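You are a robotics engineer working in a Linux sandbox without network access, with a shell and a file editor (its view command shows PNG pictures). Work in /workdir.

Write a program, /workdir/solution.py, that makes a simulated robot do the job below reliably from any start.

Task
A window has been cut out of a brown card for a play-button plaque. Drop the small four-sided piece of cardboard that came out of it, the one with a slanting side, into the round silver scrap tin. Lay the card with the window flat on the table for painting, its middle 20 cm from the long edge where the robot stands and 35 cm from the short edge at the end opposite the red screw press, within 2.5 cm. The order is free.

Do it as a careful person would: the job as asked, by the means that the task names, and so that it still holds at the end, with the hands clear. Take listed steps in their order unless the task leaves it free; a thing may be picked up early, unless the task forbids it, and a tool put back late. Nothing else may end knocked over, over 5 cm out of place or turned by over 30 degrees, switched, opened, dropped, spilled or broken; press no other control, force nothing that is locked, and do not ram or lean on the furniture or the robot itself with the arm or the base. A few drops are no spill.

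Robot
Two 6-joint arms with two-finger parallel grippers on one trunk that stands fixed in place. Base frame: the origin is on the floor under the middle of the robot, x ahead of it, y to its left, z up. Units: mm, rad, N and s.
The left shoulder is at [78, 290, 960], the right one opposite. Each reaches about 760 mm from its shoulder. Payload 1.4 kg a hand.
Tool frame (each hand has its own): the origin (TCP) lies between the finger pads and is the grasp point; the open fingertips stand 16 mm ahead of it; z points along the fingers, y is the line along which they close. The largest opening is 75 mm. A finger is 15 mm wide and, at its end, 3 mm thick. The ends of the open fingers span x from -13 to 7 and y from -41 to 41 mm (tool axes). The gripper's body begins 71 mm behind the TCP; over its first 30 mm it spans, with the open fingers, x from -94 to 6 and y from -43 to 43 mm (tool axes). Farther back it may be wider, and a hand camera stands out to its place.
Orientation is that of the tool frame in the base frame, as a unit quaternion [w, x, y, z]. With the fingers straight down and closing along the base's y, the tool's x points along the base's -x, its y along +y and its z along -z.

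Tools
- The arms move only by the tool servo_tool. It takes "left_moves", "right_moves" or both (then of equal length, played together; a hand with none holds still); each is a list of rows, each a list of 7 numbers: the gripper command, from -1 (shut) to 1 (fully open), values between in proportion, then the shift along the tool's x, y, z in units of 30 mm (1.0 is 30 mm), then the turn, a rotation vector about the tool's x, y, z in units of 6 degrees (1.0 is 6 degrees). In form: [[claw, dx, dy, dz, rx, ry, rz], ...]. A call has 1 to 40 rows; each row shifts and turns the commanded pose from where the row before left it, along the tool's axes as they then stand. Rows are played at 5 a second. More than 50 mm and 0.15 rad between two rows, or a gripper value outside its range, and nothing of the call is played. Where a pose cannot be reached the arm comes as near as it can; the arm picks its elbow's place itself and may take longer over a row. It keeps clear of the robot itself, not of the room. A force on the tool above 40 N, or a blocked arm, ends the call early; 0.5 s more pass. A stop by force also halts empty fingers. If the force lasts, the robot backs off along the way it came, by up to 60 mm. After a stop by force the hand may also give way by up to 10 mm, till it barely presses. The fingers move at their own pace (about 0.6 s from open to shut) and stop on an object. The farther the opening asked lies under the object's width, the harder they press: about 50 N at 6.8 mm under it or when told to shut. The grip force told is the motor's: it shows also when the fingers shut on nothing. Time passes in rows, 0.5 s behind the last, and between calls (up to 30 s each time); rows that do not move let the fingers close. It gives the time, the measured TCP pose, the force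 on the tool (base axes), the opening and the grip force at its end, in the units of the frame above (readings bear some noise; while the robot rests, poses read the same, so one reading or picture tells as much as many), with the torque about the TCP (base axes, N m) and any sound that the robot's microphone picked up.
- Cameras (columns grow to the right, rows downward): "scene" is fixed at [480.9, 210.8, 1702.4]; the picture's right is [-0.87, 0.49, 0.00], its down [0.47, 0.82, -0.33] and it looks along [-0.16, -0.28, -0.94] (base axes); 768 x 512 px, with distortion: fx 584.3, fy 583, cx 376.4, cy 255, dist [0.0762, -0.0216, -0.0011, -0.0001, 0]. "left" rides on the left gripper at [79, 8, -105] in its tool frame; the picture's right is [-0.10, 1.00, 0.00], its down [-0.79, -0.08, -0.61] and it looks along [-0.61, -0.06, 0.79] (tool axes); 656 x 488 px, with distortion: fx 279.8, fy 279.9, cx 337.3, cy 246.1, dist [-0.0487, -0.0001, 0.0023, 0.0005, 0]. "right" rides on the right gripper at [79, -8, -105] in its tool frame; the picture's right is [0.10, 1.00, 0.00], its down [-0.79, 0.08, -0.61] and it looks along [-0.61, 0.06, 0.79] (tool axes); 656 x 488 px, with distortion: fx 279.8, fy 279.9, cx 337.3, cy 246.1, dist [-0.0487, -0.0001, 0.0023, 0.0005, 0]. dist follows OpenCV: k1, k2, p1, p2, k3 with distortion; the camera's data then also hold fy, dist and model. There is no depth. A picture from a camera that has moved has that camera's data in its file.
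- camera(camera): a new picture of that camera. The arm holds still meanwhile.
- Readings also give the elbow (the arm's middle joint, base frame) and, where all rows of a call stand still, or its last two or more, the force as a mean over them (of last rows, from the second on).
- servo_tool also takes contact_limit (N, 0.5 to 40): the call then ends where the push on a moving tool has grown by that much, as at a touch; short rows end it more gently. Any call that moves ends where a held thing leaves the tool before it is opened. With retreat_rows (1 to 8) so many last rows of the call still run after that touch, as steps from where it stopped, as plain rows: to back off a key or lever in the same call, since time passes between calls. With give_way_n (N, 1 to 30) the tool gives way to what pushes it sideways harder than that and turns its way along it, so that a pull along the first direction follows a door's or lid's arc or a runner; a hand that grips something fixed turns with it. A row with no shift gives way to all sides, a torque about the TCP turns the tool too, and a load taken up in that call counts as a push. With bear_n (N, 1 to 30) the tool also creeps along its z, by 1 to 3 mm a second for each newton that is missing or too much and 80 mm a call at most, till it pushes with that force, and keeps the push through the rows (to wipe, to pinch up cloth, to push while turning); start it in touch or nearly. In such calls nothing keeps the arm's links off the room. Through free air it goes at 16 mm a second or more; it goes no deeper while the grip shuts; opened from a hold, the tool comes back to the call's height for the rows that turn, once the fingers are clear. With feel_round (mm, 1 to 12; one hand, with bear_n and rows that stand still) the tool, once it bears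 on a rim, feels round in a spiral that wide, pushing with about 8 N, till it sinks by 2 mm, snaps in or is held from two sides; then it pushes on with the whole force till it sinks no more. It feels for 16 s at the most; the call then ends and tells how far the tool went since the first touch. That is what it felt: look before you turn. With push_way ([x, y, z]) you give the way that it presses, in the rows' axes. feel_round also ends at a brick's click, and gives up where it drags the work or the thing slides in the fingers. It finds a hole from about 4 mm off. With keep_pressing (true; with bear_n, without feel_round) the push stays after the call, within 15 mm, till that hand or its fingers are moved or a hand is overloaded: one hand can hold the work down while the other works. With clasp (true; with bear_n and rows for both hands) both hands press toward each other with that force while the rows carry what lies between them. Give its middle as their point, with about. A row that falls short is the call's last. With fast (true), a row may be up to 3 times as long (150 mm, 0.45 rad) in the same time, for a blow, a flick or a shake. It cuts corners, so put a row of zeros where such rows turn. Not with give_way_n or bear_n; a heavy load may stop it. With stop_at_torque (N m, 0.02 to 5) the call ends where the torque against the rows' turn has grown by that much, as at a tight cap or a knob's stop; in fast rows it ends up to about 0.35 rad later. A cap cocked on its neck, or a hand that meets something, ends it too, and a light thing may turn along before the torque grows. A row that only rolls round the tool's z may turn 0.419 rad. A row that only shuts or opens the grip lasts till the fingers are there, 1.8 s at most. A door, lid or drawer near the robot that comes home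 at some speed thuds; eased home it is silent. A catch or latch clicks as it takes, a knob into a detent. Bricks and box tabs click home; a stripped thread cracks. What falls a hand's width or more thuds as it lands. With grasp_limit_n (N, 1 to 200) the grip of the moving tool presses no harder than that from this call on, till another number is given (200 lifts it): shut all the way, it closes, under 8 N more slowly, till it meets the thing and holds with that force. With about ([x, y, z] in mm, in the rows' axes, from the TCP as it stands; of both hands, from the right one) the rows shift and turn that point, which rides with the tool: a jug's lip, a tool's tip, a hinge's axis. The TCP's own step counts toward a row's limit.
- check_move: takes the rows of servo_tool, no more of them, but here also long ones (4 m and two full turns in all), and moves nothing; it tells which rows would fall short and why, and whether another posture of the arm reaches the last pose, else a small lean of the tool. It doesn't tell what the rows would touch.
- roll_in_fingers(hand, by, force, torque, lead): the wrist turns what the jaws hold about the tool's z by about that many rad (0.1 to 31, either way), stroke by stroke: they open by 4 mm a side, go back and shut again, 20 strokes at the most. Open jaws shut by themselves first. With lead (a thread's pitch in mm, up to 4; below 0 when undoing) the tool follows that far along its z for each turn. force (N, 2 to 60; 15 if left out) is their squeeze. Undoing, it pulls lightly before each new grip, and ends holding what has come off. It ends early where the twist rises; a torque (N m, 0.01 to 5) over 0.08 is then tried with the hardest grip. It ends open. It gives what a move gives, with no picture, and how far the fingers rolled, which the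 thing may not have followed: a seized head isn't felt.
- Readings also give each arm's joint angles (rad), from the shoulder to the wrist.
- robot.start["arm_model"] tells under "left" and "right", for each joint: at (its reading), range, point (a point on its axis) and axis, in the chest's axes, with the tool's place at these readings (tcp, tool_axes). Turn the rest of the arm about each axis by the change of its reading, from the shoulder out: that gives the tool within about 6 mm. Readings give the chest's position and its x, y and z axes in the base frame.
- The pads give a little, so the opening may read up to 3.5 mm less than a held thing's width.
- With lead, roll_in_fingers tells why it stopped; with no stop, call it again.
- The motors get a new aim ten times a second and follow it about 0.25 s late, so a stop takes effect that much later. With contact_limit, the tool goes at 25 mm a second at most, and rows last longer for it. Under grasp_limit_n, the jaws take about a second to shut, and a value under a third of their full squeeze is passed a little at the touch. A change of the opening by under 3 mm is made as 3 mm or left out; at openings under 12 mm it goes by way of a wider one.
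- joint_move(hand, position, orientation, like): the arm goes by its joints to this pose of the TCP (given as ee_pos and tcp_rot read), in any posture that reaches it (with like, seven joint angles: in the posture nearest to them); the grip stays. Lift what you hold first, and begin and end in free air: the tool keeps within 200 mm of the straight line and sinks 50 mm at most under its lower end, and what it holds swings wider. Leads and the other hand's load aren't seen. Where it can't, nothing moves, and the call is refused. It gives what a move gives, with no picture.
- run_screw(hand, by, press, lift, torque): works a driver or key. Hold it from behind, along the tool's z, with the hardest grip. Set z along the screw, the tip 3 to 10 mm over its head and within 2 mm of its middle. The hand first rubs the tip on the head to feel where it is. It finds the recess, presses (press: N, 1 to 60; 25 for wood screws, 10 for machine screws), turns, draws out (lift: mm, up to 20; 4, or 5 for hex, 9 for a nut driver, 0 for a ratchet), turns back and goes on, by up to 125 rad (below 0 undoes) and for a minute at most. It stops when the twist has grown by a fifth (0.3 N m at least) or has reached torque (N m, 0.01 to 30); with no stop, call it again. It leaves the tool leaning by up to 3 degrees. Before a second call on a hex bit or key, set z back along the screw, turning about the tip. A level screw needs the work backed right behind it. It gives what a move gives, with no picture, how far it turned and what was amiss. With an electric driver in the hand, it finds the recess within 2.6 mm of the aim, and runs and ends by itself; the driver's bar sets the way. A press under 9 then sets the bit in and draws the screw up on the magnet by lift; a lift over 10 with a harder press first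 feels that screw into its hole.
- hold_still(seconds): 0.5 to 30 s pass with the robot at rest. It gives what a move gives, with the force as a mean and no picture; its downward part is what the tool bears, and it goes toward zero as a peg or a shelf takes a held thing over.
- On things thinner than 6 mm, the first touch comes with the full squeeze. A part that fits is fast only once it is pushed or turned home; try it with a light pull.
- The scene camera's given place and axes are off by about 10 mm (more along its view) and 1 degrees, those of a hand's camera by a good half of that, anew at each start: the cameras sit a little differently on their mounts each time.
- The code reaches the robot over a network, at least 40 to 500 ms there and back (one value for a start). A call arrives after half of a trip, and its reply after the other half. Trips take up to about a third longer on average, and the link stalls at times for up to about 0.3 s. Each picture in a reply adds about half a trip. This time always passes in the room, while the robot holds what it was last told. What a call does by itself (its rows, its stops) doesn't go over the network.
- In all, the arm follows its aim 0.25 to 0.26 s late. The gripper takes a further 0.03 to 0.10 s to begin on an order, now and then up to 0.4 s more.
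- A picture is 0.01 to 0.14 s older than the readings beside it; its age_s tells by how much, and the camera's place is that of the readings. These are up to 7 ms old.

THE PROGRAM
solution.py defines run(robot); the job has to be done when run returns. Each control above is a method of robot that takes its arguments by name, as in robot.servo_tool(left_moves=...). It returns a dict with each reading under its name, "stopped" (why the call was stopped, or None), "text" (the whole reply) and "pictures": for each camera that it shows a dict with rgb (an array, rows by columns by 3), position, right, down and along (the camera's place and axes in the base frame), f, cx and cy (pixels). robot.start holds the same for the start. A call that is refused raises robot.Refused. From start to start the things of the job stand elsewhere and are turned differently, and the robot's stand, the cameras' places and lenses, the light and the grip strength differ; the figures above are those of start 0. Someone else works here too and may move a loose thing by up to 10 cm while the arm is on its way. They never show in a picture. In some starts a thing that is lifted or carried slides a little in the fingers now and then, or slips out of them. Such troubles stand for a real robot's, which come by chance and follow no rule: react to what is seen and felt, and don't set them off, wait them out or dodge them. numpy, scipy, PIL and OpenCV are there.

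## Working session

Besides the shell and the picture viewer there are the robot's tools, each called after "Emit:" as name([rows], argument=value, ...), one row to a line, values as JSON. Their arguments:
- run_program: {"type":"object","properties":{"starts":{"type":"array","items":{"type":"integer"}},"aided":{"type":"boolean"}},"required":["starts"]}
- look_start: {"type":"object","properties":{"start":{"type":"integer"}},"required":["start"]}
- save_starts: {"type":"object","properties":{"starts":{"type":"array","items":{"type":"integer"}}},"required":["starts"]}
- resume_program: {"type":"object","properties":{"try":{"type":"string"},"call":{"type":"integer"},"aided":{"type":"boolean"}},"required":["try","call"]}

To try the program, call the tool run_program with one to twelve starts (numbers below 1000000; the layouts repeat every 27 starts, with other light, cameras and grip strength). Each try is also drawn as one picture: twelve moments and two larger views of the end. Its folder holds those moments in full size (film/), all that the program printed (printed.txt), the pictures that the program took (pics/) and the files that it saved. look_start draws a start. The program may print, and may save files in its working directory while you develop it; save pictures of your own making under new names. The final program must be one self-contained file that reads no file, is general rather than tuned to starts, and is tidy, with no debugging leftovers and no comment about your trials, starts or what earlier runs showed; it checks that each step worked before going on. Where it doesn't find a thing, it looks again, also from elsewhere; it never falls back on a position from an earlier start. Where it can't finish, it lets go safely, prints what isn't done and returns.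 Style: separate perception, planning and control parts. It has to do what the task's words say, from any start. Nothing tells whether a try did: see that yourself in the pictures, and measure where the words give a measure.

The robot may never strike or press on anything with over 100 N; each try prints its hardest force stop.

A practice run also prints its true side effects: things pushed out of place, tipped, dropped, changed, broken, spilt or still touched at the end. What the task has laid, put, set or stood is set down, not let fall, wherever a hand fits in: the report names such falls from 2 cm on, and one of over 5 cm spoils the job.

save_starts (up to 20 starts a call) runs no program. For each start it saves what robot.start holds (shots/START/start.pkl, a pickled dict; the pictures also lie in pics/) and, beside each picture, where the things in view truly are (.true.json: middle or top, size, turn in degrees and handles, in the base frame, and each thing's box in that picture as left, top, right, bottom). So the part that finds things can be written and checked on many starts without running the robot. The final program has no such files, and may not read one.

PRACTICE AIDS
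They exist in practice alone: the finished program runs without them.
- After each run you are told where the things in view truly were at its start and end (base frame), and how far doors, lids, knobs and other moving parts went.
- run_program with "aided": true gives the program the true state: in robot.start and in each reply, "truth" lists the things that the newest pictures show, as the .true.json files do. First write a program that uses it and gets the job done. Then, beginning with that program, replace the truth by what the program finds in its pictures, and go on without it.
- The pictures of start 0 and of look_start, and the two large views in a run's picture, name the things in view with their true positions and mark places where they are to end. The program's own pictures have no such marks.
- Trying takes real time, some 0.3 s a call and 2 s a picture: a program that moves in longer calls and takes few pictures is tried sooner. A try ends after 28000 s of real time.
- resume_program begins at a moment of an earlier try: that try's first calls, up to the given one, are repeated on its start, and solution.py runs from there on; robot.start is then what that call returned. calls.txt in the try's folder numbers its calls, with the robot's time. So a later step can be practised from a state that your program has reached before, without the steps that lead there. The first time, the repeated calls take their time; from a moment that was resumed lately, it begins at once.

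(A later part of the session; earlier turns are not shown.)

View /workdir/view/s1_small.jpg

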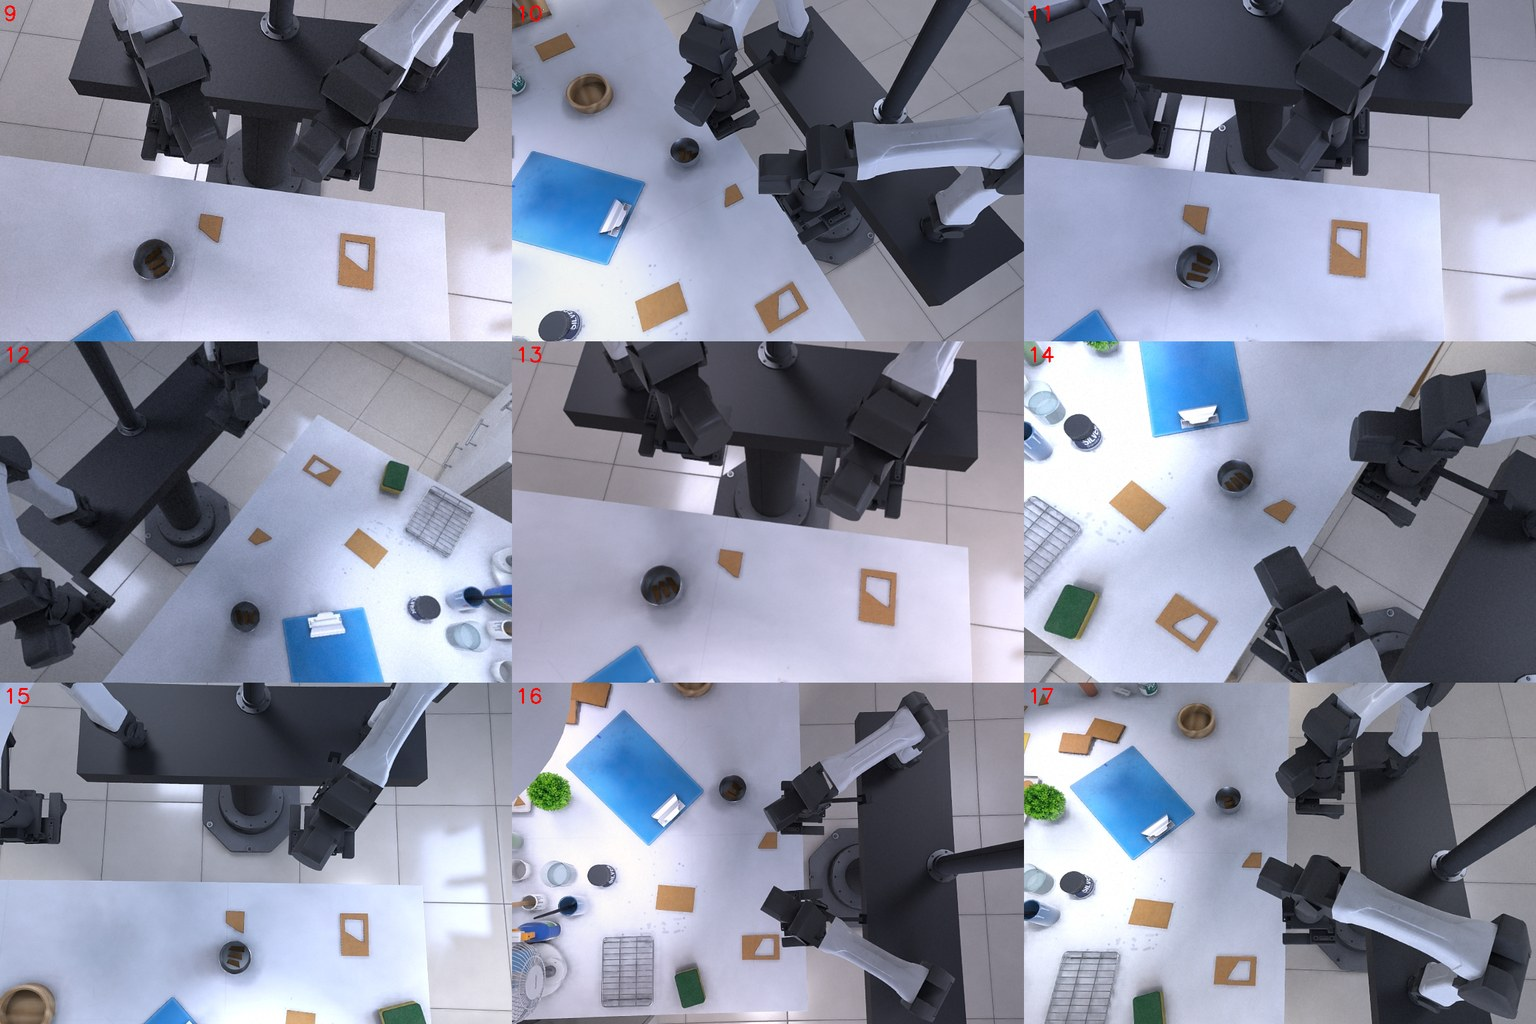

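View /workdir/view/s2_small.jpg

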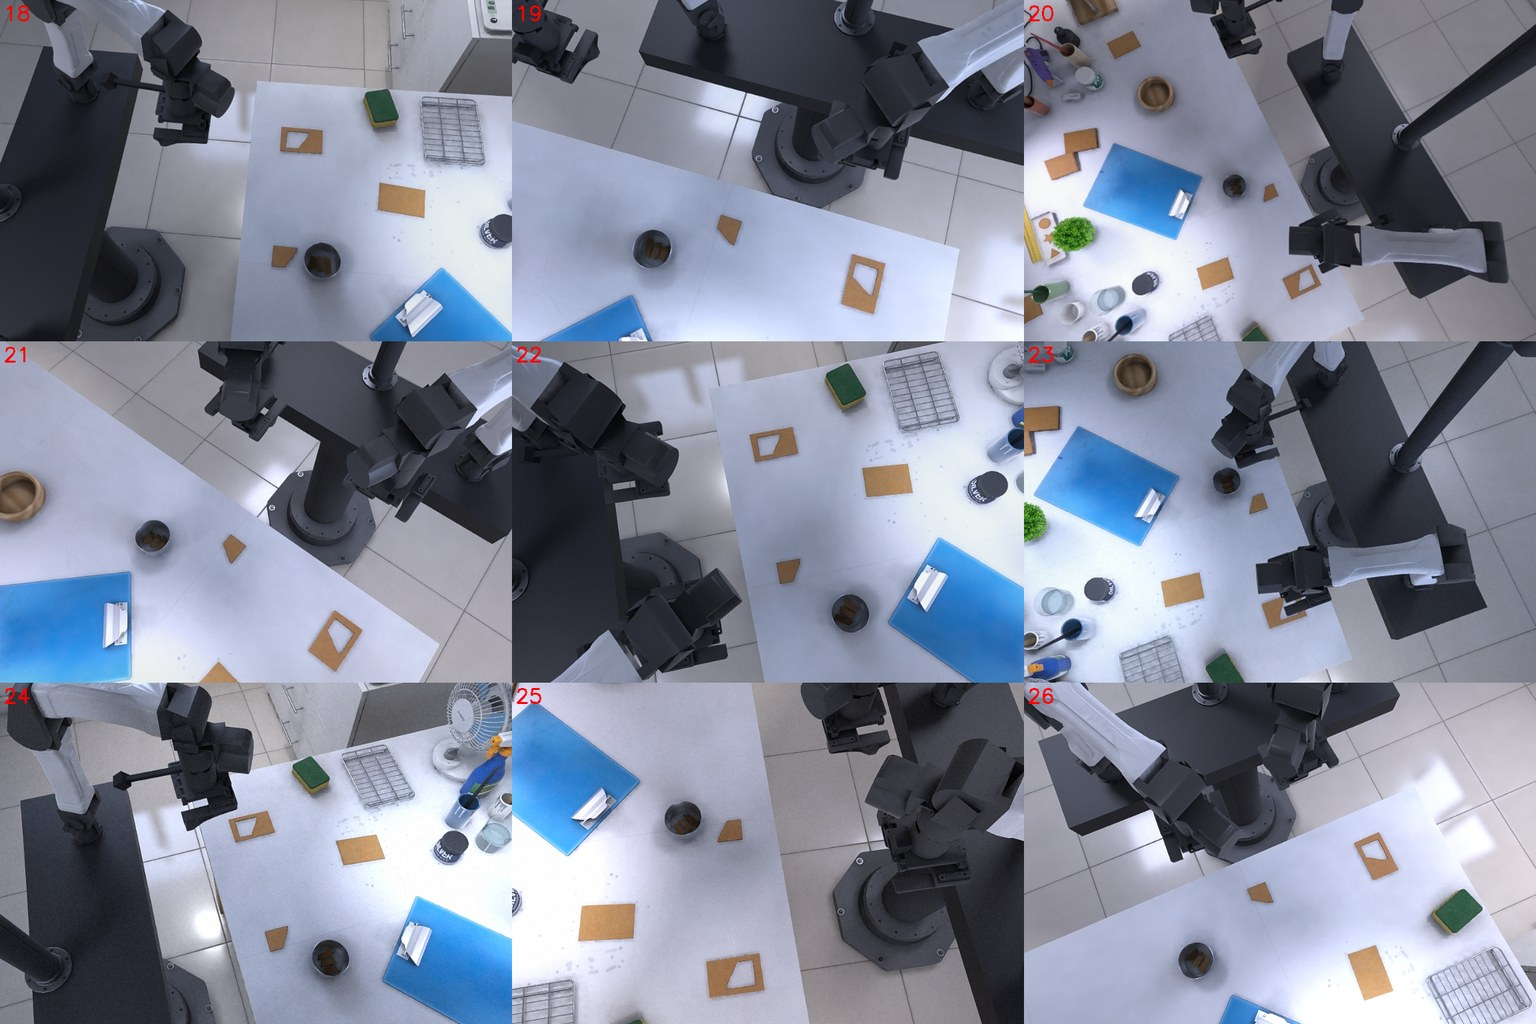

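View /workdir/view/r0.jpg

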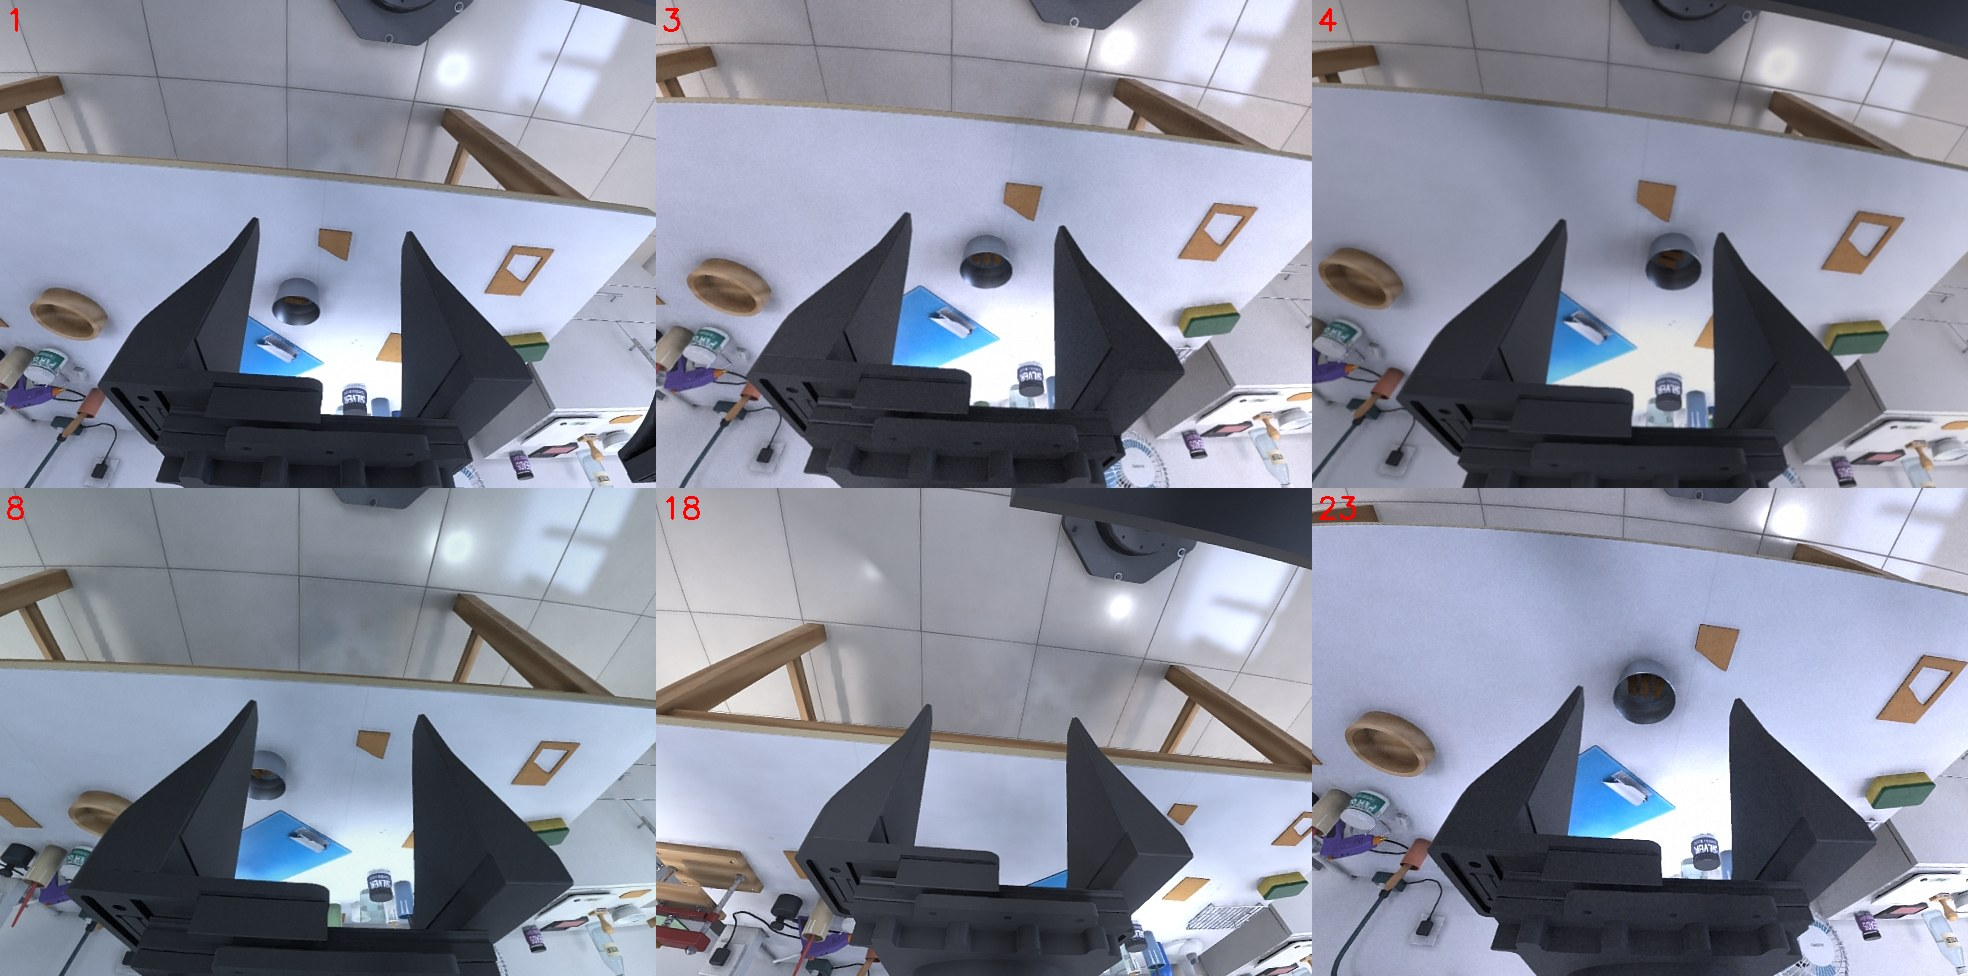

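```bash
cd /workdir; cat > dev/exp_head.py <<'E'
import numpy as np, pickle, time
from scipy.spatial.transform import Rotation as Rot
LOG=[]
def q2R(q): return Rot.from_quat([q[1],q[2],q[3],q[0]]).as_matrix()
DOWN=np.diag([-1.,1,-1])
def ori(yaw=0,pitch=0,roll=0):
    return Rot.from_euler('z',yaw,degrees=True).as_matrix()@DOWN@Rot.from_euler('y',pitch,degrees=True).as_matrix()@Rot.from_euler('x',roll,degrees=True).as_matrix()
class Arm:
    def __init__(s,robot,side):
        s.r=robot;s.side=side;s.last=robot.start
        s.p=np.array(robot.start[side+'_ee_pos']);s.R=q2R(robot.start[side+'_tcp_rot']);s.g=1.0
    def rows(s,p,R,g,step=30,n=None):
        rv=Rot.from_matrix(s.R.T@R).as_rotvec()
        n=n or max(1,int(np.ceil(max(np.linalg.norm(p-s.p)/step,np.linalg.norm(rv)/0.12))))
        out=[];Rc=s.R
        for i in range(n):
            out.append([g,*(Rc.T@(p-s.p)/n/30),*(rv/n/np.radians(6))])
            Rc=Rc@Rot.from_rotvec(rv/n).as_matrix()
        return [[float(v) for v in r] for r in out]
    def go(s,p=None,R=None,g=None,step=30,n=None,hold=0,tag='',**kw):
        p=s.p if p is None else np.array(p,float);R=s.R if R is None else R;g=s.g if g is None else g
        rows=s.rows(p,R,g,step,n)+[[g,0,0,0,0,0,0]]*hold
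        o=s.r.servo_tool(**{s.side+'_moves':rows},**kw)
        s.p,s.R,s.g=p,R,g;s.last=o;s.show(o,tag)
        return o
    def show(s,o,tag=''):
        m=np.array(o[s.side+'_ee_pos']);Rm=q2R(o[s.side+'_tcp_rot'])
        print(tag,'t',o['clock'],'cmd',s.p.round(1),'d',(m-s.p).round(1),'dR',np.degrees(Rot.from_matrix(s.R.T@Rm).as_rotvec()).round(1),'F',o[s.side+'_wrist_force'],'T',o[s.side+'_ft_torque'],'op',o[s.side+'_opening'],o[s.side+'_gripper_force'],o['stopped'] or '',list(o.get('pictures',{})) or '')
    def pic(s,cam=None,tag=''):
        o=s.r.camera(camera=cam or s.side);LOG.append(dict(o,tag=tag,cmd_p=s.p.copy(),cmd_R=s.R.copy(),side=s.side));return o
def save(): pickle.dump(LOG,open('log.pkl','wb'))
def truth(o,name): return [t for t in (o['truth']['things'] if isinstance(o['truth'],dict) else o['truth']) if t['name']==name][0]
E
cat > dev/exp1.py <<'E'
def run(robot):
    LOG.append(dict(robot.start,tag='start'))
    print(type(robot.start['truth']), str(robot.start['truth'])[:300])
    a=Arm(robot,'right')
    c=np.array(truth(robot.start,'cardboard cut-out')['centre'])
    x,y=c[:2]
    o=a.go([x,y,960],ori()); print(o['text']); print([k for k in o])
    o=a.pic(); print(o['text']); print([k for k in o])
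    a.go(hold=2,tag='still'); a.go(hold=2,tag='still')
    for z in (910,860,830):
        a.go([x,y,z]); a.pic()
    a.go([x,y,900]); a.pic()
    for d in ((-60,0),(60,0),(0,-60),(0,40)):
        a.go([x+d[0],y+d[1],900]); a.pic()
    for r in ((30,0,0),(-30,0,0),(0,20,0),(0,-20,0),(0,0,15),(0,0,-15)):
        a.go([x,y,900],ori(*r),tag=str(r)); a.pic()
    a.go([x,y,900],ori(),g=0); a.pic()
    a.go(g=-1,hold=2); a.pic()
    a.go([x,y+70,900],g=-1); a.go([x,y+70,805]); a.pic()
    for z in range(800,760,-3):
        a.go([x,y+70,z],hold=2,tag='down')
    a.pic()
    for z in range(764,800,6):
        a.go([x,y+70,z],hold=2,tag='up')
    a.go([x,y+70,810]);
    o=a.go([x,y+70,760],step=3,contact_limit=4,tag='touch'); print(o['text'])
    a.go(hold=2,tag='still')
    a.go(a.p+[0,0,80]); a.pic('scene')
    save()
E
cat dev/exp_head.py dev/exp1.py > solution.py
```

```text
(no output)
```

Emit:
run_program(starts=[0], aided=true)

```text
start 0: the program ran to its end; ended at 66 s after 65 calls; force stops 0; side effects: none; picture: runs/004_start0/film.png
truly, at the start (base frame, mm): cardboard cut-out middle [424.0, -90.0, 761.0], turned -90.0 degrees; scrap tin middle [504.0, -230.0, 781.0], turned 157.0 degrees; window card middle [450.0, 220.0, 761.0], turned -90.0 degrees; front strip top [450.0, -400.0, 760.0], turned -90.0 degrees; cardboard offcut middle [499.0, -247.0, 765.0], turned 165.0 degrees; cardboard offcut middle [504.0, -230.0, 765.0], turned 159.0 degrees; cardboard offcut middle [510.0, -213.0, 765.0], turned 153.0 degrees; sponge middle [650.0, 325.0, 776.0]
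truly, at the end (base frame, mm): cardboard cut-out middle [424.0, -90.0, 761.0], turned -90.0 degrees; scrap tin middle [504.0, -230.0, 781.0], turned 157.0 degrees; window card middle [450.0, 220.0, 761.0], turned -90.0 degrees; front strip top [450.0, -400.0, 760.0], turned -90.0 degrees; cardboard offcut middle [510.0, -213.0, 765.0], turned 153.0 degrees; cardboard offcut middle [504.0, -230.0, 765.0], turned 159.0 degrees; cardboard offcut middle [499.0, -247.0, 765.0], turned 165.0 degrees; face card middle [695.0, 75.0, 761.0], turned -96.0 degrees; board clip middle [715.0, -186.0, 776.0], turned to -0.0 degrees (shut 0.0, open 28.0); sponge middle [650.0, 325.0, 776.0]
truly, parts that move: board clip turns from 0 (shut) to 28 (open) degrees: -0 at the start, -0 to -0 on the way, -0 at the end
] op 0.0 39.2  
down t 53.4 cmd [424. -20. 761.] d [13.5 -7.3 15.9] dR [ 0.7 -7.2 10. ] F [-2.9, -1.4, 6.9] T [-0.08, 0.07, -0.06] op 0.0 38.8  
up t 54.9 cmd [424. -20. 764.] d [13.4 -7.3 13.1] dR [ 0.6 -7.2 10. ] F [1.2, 1.1, 4.9] T [-0.09, 0.05, -0.08] op 0.0 39.4  
up t 56.2 cmd [424. -20. 770.] d [13.2 -7.1  7.4] dR [ 0.6 -7.2 10. ] F [3.6, 2.2, 3.4] T [0.01, 0.08, -0.03] op 0.0 38.6  
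up t 57.5 cmd [424. -20. 776.] d [13.2 -7.1  1.8] dR [ 0.6 -7.2 10. ] F [1.5, 1.4, 1.0] T [-0.04, 0.05, 0.01] op 0.0 38.7  
up t 58.8 cmd [424. -20. 782.] d [12.4 -7.2 -3.7] dR [ 0.7 -7.1  9.9] F [3.3, 3.5, -0.3] T [0.08, 0.03, 0.02] op 0.0 38.7  
up t 60.0 cmd [424. -20. 788.] d [ 9.8 -9.  -9.6] dR [ 1.1 -6.7  9.9] F [5.0, 3.4, -1.6] T [0.08, 0.02, 0.01] op 0.0 38.4  
up t 61.3 cmd [424. -20. 794.] d [ 8.9 -9.3 -8.7] dR [ 1.1 -6.7  9.9] F [3.1, 2.1, -0.6] T [0.08, 0.01, 0.0] op 0.0 38.8  
 t 62.2 cmd [424. -20. 810.] d [  4.3 -11.8 -11.4] dR [ 1.7 -6.1  9.8] F [0.2, 0.3, -1.8] T [0.09, 0.01, 0.05] op 0.0 38.7  
touch t 63.3 cmd [424. -20. 760.] d [  4.3 -12.4  38.3] dR [ 1.7 -5.9  9.8] F [-1.5, -0.6, 0.2] T [-0.01, 0.01, -0.01] op 0.0 38.5 stopped in row 2 (right hand): the force on the tool changed by as much as was asked; the commanded pose now lies on the row's line, as far along as the tool got 
clock: 63.3
left_ee_pos: [300.8, 145.9, 994.2]
left_tcp_rot: [0.003, 0.002, 1.0, 0.001]
left_wrist_force: [-0.2, 0.4, 0.4]
left_ft_torque: [-0.01, 0.0, -0.02]
left_opening: 75.0
left_gripper_force: 0.1
left_joint angles: [0.499, 0.194, 0.0, 1.555, 1.388, 1.576, 0.496]
left_elbow: [122.1, 266.1, 1218.7]
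right_ee_pos: [428.3, -32.4, 798.3]
right_tcp_rot: [0.051, 0.085, 0.995, -0.015]
right_wrist_force: [-1.5, -0.6, 0.2]
right_ft_torque: [-0.01, 0.01, -0.01]
right_opening: 0.0
right_gripper_force: 38.5
right_joint angles: [0.593, 0.927, 0.0, 1.19, 0.962, 1.658, 0.761]
right_elbow: [252.0, -170.9, 1117.9]
right joints allow a turn about the tool's z of: [1.222, -2.967]
chest position: [0.1, 0.0, 960.1]
chest axes: [[1.0, 0.0, 0.0], [0.0, 1.0, 0.0], [0.0, 0.0, 1.0]]
stopped in row 2 (right hand): the force on the tool changed by as much as was asked; the commanded pose now lies on the row's line, as far along as the tool got
still t 64.6 cmd [424. -20. 760.] d [  4.3 -12.4  38.4] dR [ 1.7 -6.   9.8] F [-1.4, -0.8, 1.1] T [0.04, -0.03, 0.01] op 0.0 38.4  
 t 65.9 cmd [424. -20. 840.] d [ -6.1 -11.8  30.8] dR [ 2.3 -5.3  9.6] F [1.6, 0.0, -2.6] T [0.04, -0.08, 0.05] op 0.0 38.6
```

```bash
cd /workdir; ls runs/004_start0 runs/004_start0/pics | head -20; grep -v -E '^(left|chest)' runs/004_start0/printed.txt | cut -c1-220 | head -75
```

```text
runs/004_start0:
calls.txt
film
film.png
log.pkl
pics
printed.txt
solution.py

runs/004_start0/pics:
000_left.json
000_left.png
000_right.json
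000_right.png
000_scene.json
000_scene.png
002_right.json
002_right.png
007_right.json
007_right.png
<class 'list'> [{'name': 'cardboard cut-out', 'centre': [424.0, -90.0, 761.0], 'size': [49.0, 57.0, 3.0], 'yaw': -90.0, 'tilt': 0, 'foot_top_z': [760.0, 763.0]}, {'name': 'scrap tin', 'centre': [504.0, -230.0, 781.0], 's
 t 1.8 cmd [424. -90. 960.] d [-7.3 -5.9  5.3] dR [-0.6 -0.5  0. ] F [-9.1, -4.3, -4.3] T [0.07, -0.02, 0.02] op 75.0 0.0  
clock: 1.8
right_ee_pos: [416.7, -95.9, 965.3]
right_tcp_rot: [0.004, 0.0, 1.0, 0.005]
right_wrist_force: [-9.1, -4.3, -4.3]
right_ft_torque: [0.07, -0.02, 0.02]
right_opening: 75.0
right_gripper_force: 0.0
right_joint angles: [0.469, 0.75, 0.0, 0.85, 1.529, 1.566, 0.469]
right_elbow: [238.1, -209.8, 1153.1]
right hand out of reach, approached as far as the arm can: row 6 (row 6: joint 4 at its end (1 is at the shoulder); short by 9.0 mm and 0.0 rad)
right joints allow a turn about the tool's z of: [1.571, -0.175]
['stopped', 'text', 'clock', 'left_ee_pos', 'left_tcp_rot', 'left_wrist_force', 'left_ft_torque', 'left_opening', 'left_gripper_force', 'left_joint angles', 'left_elbow', 'right_ee_pos', 'right_tcp_rot', 'right_wrist_for
taken
['stopped', 'text', 'taken', 'truth', 'pictures']
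still t 3.4 cmd [424. -90. 960.] d [-7.4 -5.6  5.2] dR [-0.6 -0.5  0. ] F [-5.6, -3.4, -3.1] T [0.04, -0.04, 0.01] op 75.0 0.2  
still t 4.7 cmd [424. -90. 960.] d [-7.4 -5.5  5.2] dR [-0.6 -0.5  0. ] F [-6.0, -4.5, -2.7] T [0.02, -0.01, 0.02] op 75.0 0.0  
 t 5.7 cmd [424. -90. 910.] d [-7.1 -5.1 -1.9] dR [-0.2  0.5  0. ] F [11.5, 4.4, 2.3] T [0.0, 0.05, 0.03] op 75.0 0.1  
 t 7.1 cmd [424. -90. 860.] d [-5.4 -3.6  9.2] dR [-0.8 -0.7  0. ] F [1.2, 0.1, 1.7] T [0.01, 0.09, 0.01] op 75.0 0.1  
 t 8.3 cmd [424. -90. 830.] d [-5.2 -4.   6.5] dR [-0.7 -0.5  0.1] F [-0.6, 0.3, 2.1] T [0.01, 0.06, -0.01] op 75.0 0.0  
 t 9.8 cmd [424. -90. 900.] d [-7.9 -5.9 -5.7] dR [0.1 0.9 0.1] F [-1.2, -0.9, -1.9] T [0.02, -0.03, -0.03] op 75.0 0.0  
 t 11.2 cmd [364. -90. 900.] d [-5.5 -4.8 -1.8] dR [-0.2  0.5 -0.1] F [7.7, 3.8, 0.4] T [0.01, 0.1, 0.02] op 75.0 0.1  
 t 13.0 cmd [484. -90. 900.] d [-13.4  -2.4   4.6] dR [-0.7 -0.8  0.1] F [-11.4, -4.5, -2.4] T [0.08, 0.0, 0.01] op 75.0 0.1  
 t 14.5 cmd [ 424. -150.  900.] d [-14.2  -1.9  -6.4] dR [-0.2  0.3  0.1] F [9.0, 4.4, 0.2] T [0.0, 0.08, -0.06] op 75.0 0.1  
 t 16.3 cmd [424. -50. 900.] d [-15.3  -5.5   1.8] dR [-0.7 -0.5 -0.1] F [-10.1, -6.3, -1.7] T [0.07, -0.03, 0.04] op 75.0 0.0  
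(30, 0, 0) t 18.2 cmd [424. -90. 900.] d [-14.   -3.4  -5.6] dR [-0.1  0.2 -0. ] F [4.6, 3.6, 0.5] T [0.0, 0.03, -0.06] op 75.0 0.1  
(-30, 0, 0) t 21.0 cmd [424. -90. 900.] d [-14.9  -3.5  -4.9] dR [ 0.2  0.2 -0.5] F [1.7, 0.9, 0.0] T [0.01, -0.01, 0.04] op 75.0 0.1  
(0, 20, 0) t 23.0 cmd [424. -90. 900.] d [-15.   -5.5   0.3] dR [-2.2 -8.   9.8] F [-7.7, -2.4, -1.5] T [-0.04, -0.08, -0.03] op 75.0 0.1  
(0, -20, 0) t 25.1 cmd [424. -90. 900.] d [-14.3  -6.1  -5.5] dR [ 4.7 -6.5  8.8] F [5.2, 3.3, 0.6] T [0.02, 0.08, 0.04] op 75.0 0.0  
(0, 0, 15) t 26.9 cmd [424. -90. 900.] d [-16.5  -6.    0.7] dR [ 1.3 -5.  11.4] F [-8.8, -6.4, -2.9] T [0.01, -0.04, 0.03] op 75.0 0.2  
(0, 0, -15) t 28.8 cmd [424. -90. 900.] d [-14.9  -5.1  -4.9] dR [ 1.8 -9.2  8.1] F [6.3, 2.8, 0.6] T [-0.08, 0.01, -0.02] op 75.0 0.0  
 t 30.4 cmd [424. -90. 900.] d [-15.9  -7.3  -0.2] dR [ 0.8 -7.4  9.8] F [-7.1, -3.1, -0.9] T [0.14, 0.0, 0.02] op 38.0 0.0  
 t 32.1 cmd [424. -90. 900.] d [-16.2  -6.8   0.2] dR [ 0.8 -7.2 10.1] F [-4.5, -3.6, -0.8] T [0.07, 0.02, 0.01] op 0.0 39.1  
 t 33.7 cmd [424. -20. 900.] d [-3.1 -8.3  0.2] dR [ 0.7 -7.1 10.1] F [-10.6, -7.6, -2.4] T [0.09, -0.01, 0.1] op 0.0 38.9  
 t 35.2 cmd [424. -20. 805.] d [ 9.6 -6.9  4.8] dR [ 0.5 -7.6 10.2] F [-0.5, -0.8, 2.8] T [-0.01, 0.03, -0.03] op 0.0 39.0  
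down t 36.7 cmd [424. -20. 800.] d [10.  -7.1  4.3] dR [ 0.6 -7.5 10.3] F [-0.5, 0.5, 2.1] T [0.02, 0.03, -0.03] op 0.0 38.4  
down t 38.0 cmd [424. -20. 797.] d [10.  -7.   4.8] dR [ 0.7 -7.3 10.3] F [-0.1, -0.9, 0.5] T [0.01, 0.09, 0.0] op 0.0 38.9  
down t 39.3 cmd [424. -20. 794.] d [10.8 -6.8  5.3] dR [ 0.6 -7.5 10.3] F [-1.2, -0.1, 1.3] T [0.02, 0.04, 0.01] op 0.0 38.2  
down t 40.6 cmd [424. -20. 791.] d [11.2 -6.9  4.2] dR [ 0.7 -7.3 10.3] F [-1.9, -0.9, 1.7] T [0.0, 0.03, -0.04] op 0.0 38.6  
down t 41.8 cmd [424. -20. 788.] d [12.2 -6.9  6. ] dR [ 0.5 -7.6 10.2] F [-1.1, 1.2, 1.6] T [0.02, 0.07, 0.01] op 0.0 38.5  
down t 43.1 cmd [424. -20. 785.] d [12.3 -6.8  4.7] dR [ 0.6 -7.5 10.2] F [-0.4, -0.3, 1.0] T [0.0, 0.04, -0.01] op 0.0 38.7  
down t 44.4 cmd [424. -20. 782.] d [12.5 -6.7  5.6] dR [ 0.5 -7.6 10.2] F [0.2, 0.0, 2.1] T [0.02, 0.03, -0.03] op 0.0 38.7  
down t 45.7 cmd [424. -20. 779.] d [12.6 -7.4  4.7] dR [ 0.7 -7.3 10.3] F [-2.2, -1.1, 1.0] T [0.0, 0.03, -0.02] op 0.0 38.7  
down t 47.0 cmd [424. -20. 776.] d [13.1 -7.1  5. ] dR [ 0.7 -7.3 10.3] F [-1.9, 0.0, 1.5] T [-0.01, 0.01, -0.02] op 0.0 38.3  
down t 48.2 cmd [424. -20. 773.] d [13.  -7.2  4.4] dR [ 0.8 -7.3 10.3] F [-1.7, -0.6, 2.7] T [-0.05, -0.07, -0.05] op 0.0 38.3  
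down t 49.5 cmd [424. -20. 770.] d [13.1 -7.2  7.3] dR [ 0.7 -7.2 10.2] F [-3.0, -0.4, 2.7] T [-0.05, -0.05, -0.04] op 0.0 38.5  
down t 50.8 cmd [424. -20. 767.] d [13.1 -7.2 10.1] dR [ 0.7 -7.2 10.2] F [-3.2, -0.6, 3.1] T [-0.04, -0.06, -0.07] op 0.0 39.4  
down t 52.1 cmd [424. -20. 764.] d [13.1 -7.2 12.9] dR [ 0.7 -7.2 10.2] F [-3.7, -0.1, 4.5] T [-0.02, -0.06, -0.08] op 0.0 39.2  
down t 53.4 cmd [424. -20. 761.] d [13.5 -7.3 15.9] dR [ 0.7 -7.2 10. ] F [-2.9, -1.4, 6.9] T [-0.08, 0.07, -0.06] op 0.0 38.8  
up t 54.9 cmd [424. -20. 764.] d [13.4 -7.3 13.1] dR [ 0.6 -7.2 10. ] F [1.2, 1.1, 4.9] T [-0.09, 0.05, -0.08] op 0.0 39.4  
up t 56.2 cmd [424. -20. 770.] d [13.2 -7.1  7.4] dR [ 0.6 -7.2 10. ] F [3.6, 2.2, 3.4] T [0.01, 0.08, -0.03] op 0.0 38.6  
up t 57.5 cmd [424. -20. 776.] d [13.2 -7.1  1.8] dR [ 0.6 -7.2 10. ] F [1.5, 1.4, 1.0] T [-0.04, 0.05, 0.01] op 0.0 38.7  
up t 58.8 cmd [424. -20. 782.] d [12.4 -7.2 -3.7] dR [ 0.7 -7.1  9.9] F [3.3, 3.5, -0.3] T [0.08, 0.03, 0.02] op 0.0 38.7  
up t 60.0 cmd [424. -20. 788.] d [ 9.8 -9.  -9.6] dR [ 1.1 -6.7  9.9] F [5.0, 3.4, -1.6] T [0.08, 0.02, 0.01] op 0.0 38.4  
up t 61.3 cmd [424. -20. 794.] d [ 8.9 -9.3 -8.7] dR [ 1.1 -6.7  9.9] F [3.1, 2.1, -0.6] T [0.08, 0.01, 0.0] op 0.0 38.8  
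 t 62.2 cmd [424. -20. 810.] d [  4.3 -11.8 -11.4] dR [ 1.7 -6.1  9.8] F [0.2, 0.3, -1.8] T [0.09, 0.01, 0.05] op 0.0 38.7  
touch t 63.3 cmd [424. -20. 760.] d [  4.3 -12.4  38.3] dR [ 1.7 -5.9  9.8] F [-1.5, -0.6, 0.2] T [-0.01, 0.01, -0.01] op 0.0 38.5 stopped in row 2 (right hand): the force on the tool changed by as much as was asked; the
clock: 63.3
right_ee_pos: [428.3, -32.4, 798.3]
right_tcp_rot: [0.051, 0.085, 0.995, -0.015]
right_wrist_force: [-1.5, -0.6, 0.2]
right_ft_torque: [-0.01, 0.01, -0.01]
right_opening: 0.0
right_gripper_force: 38.5
right_joint angles: [0.593, 0.927, 0.0, 1.19, 0.962, 1.658, 0.761]
right_elbow: [252.0, -170.9, 1117.9]
right joints allow a turn about the tool's z of: [1.222, -2.967]
stopped in row 2 (right hand): the force on the tool changed by as much as was asked; the commanded pose now lies on the row's line, as far along as the tool got
still t 64.6 cmd [424. -20. 760.] d [  4.3 -12.4  38.4] dR [ 1.7 -6.   9.8] F [-1.4, -0.8, 1.1] T [0.04, -0.03, 0.01] op 0.0 38.4  
 t 65.9 cmd [424. -20. 840.] d [ -6.1 -11.8  30.8] dR [ 2.3 -5.3  9.6] F [1.6, 0.0, -2.6] T [0.04, -0.08, 0.05] op 0.0 38.6  
```

```bash
cd /workdir; cat > dev/logsheet.py <<'E'
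import sys,pickle,numpy as np,cv2
from PIL import Image
L=pickle.load(open(sys.argv[1]+'/log.pkl','rb')); out=sys.argv[2]; ss=[int(a) for a in sys.argv[3:]] or range(len(L))
ims=[]
for s in ss:
    if not L[s].get('pictures'): continue
    im=list(L[s]['pictures'].values())[-1]['rgb'].copy()
    im=cv2.resize(im,(656,488))
    cv2.putText(im,str(s)+' '+str(L[s].get('tag','')),(5,30),0,.8,(255,0,0),2)
    ims.append(im)
n=2 if len(ims)<=4 else 3 if len(ims)<=9 else 4
while len(ims)%n: ims.append(ims[0]*0)
I=Image.fromarray(np.vstack([np.hstack(ims[i:i+n]) for i in range(0,len(ims),n)]))
if I.width>1600: I=I.resize((1600,I.height*1600//I.width),Image.LANCZOS)
I.save(out,quality=90)
E
python3 dev/logsheet.py runs/004_start0 view/a.jpg 2 4 15 16; python3 -c "
import pickle
L=pickle.load(open('runs/004_start0/log.pkl','rb'))
print(len(L)); print(L[2]['taken'], L[2].keys(), L[2]['pictures']['right'].keys())"
```

```text
21
 dict_keys(['stopped', 'text', 'taken', 'truth', 'pictures', 'tag', 'cmd_p', 'cmd_R', 'side']) dict_keys(['position', 'right', 'down', 'along', 'f', 'cx', 'cy', 'fy', 'dist', 'model', 'age_s', 'rgb'])
```

View /workdir/view/a.jpg

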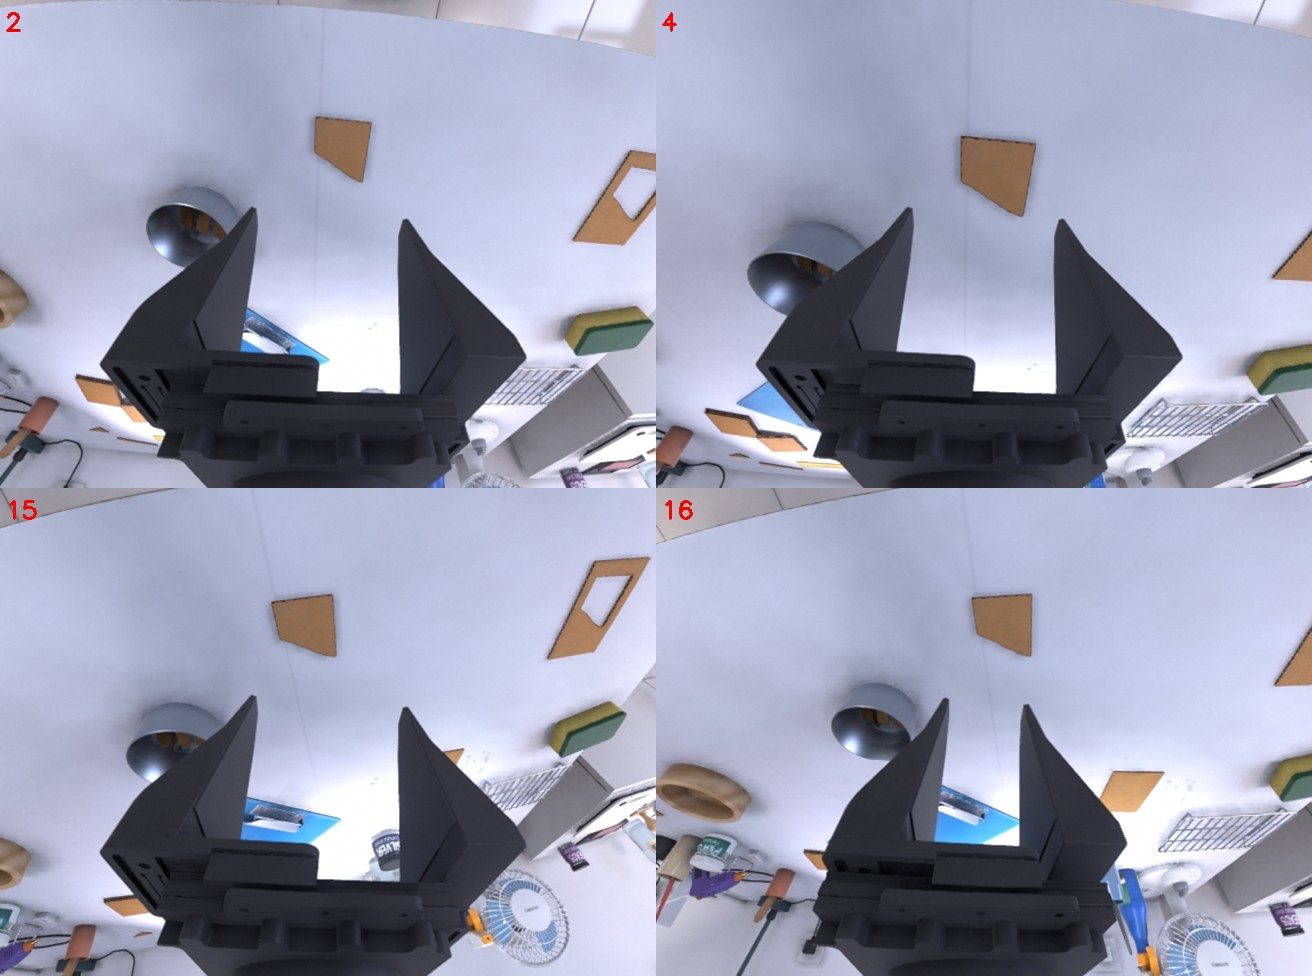

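```bash
cd /workdir; python3 - <<'E'
import pickle,numpy as np,cv2
from PIL import Image
L=pickle.load(open('runs/004_start0/log.pkl','rb'))
g=lambda i:list(L[i]['pictures'].values())[-1]['rgb']
z=lambda a,k:cv2.resize(a,None,fx=k,fy=k,interpolation=cv2.INTER_CUBIC)
a=z(g(4)[120:270,220:440],4)
b=z(g(19)[170:320,270:380],4)
c=z(g(15)[50:200,520:656],4)
s=pickle.load(open('shots/11/start.pkl','rb'))['pictures']['scene']['rgb']
d=z(s[290:440,200:394],4)
top=np.hstack([a,b]); bot=np.hstack([c,d])
Image.fromarray(np.vstack([top,bot])).save('view/a.jpg',quality=92)
E
```

```text
(no output)
```

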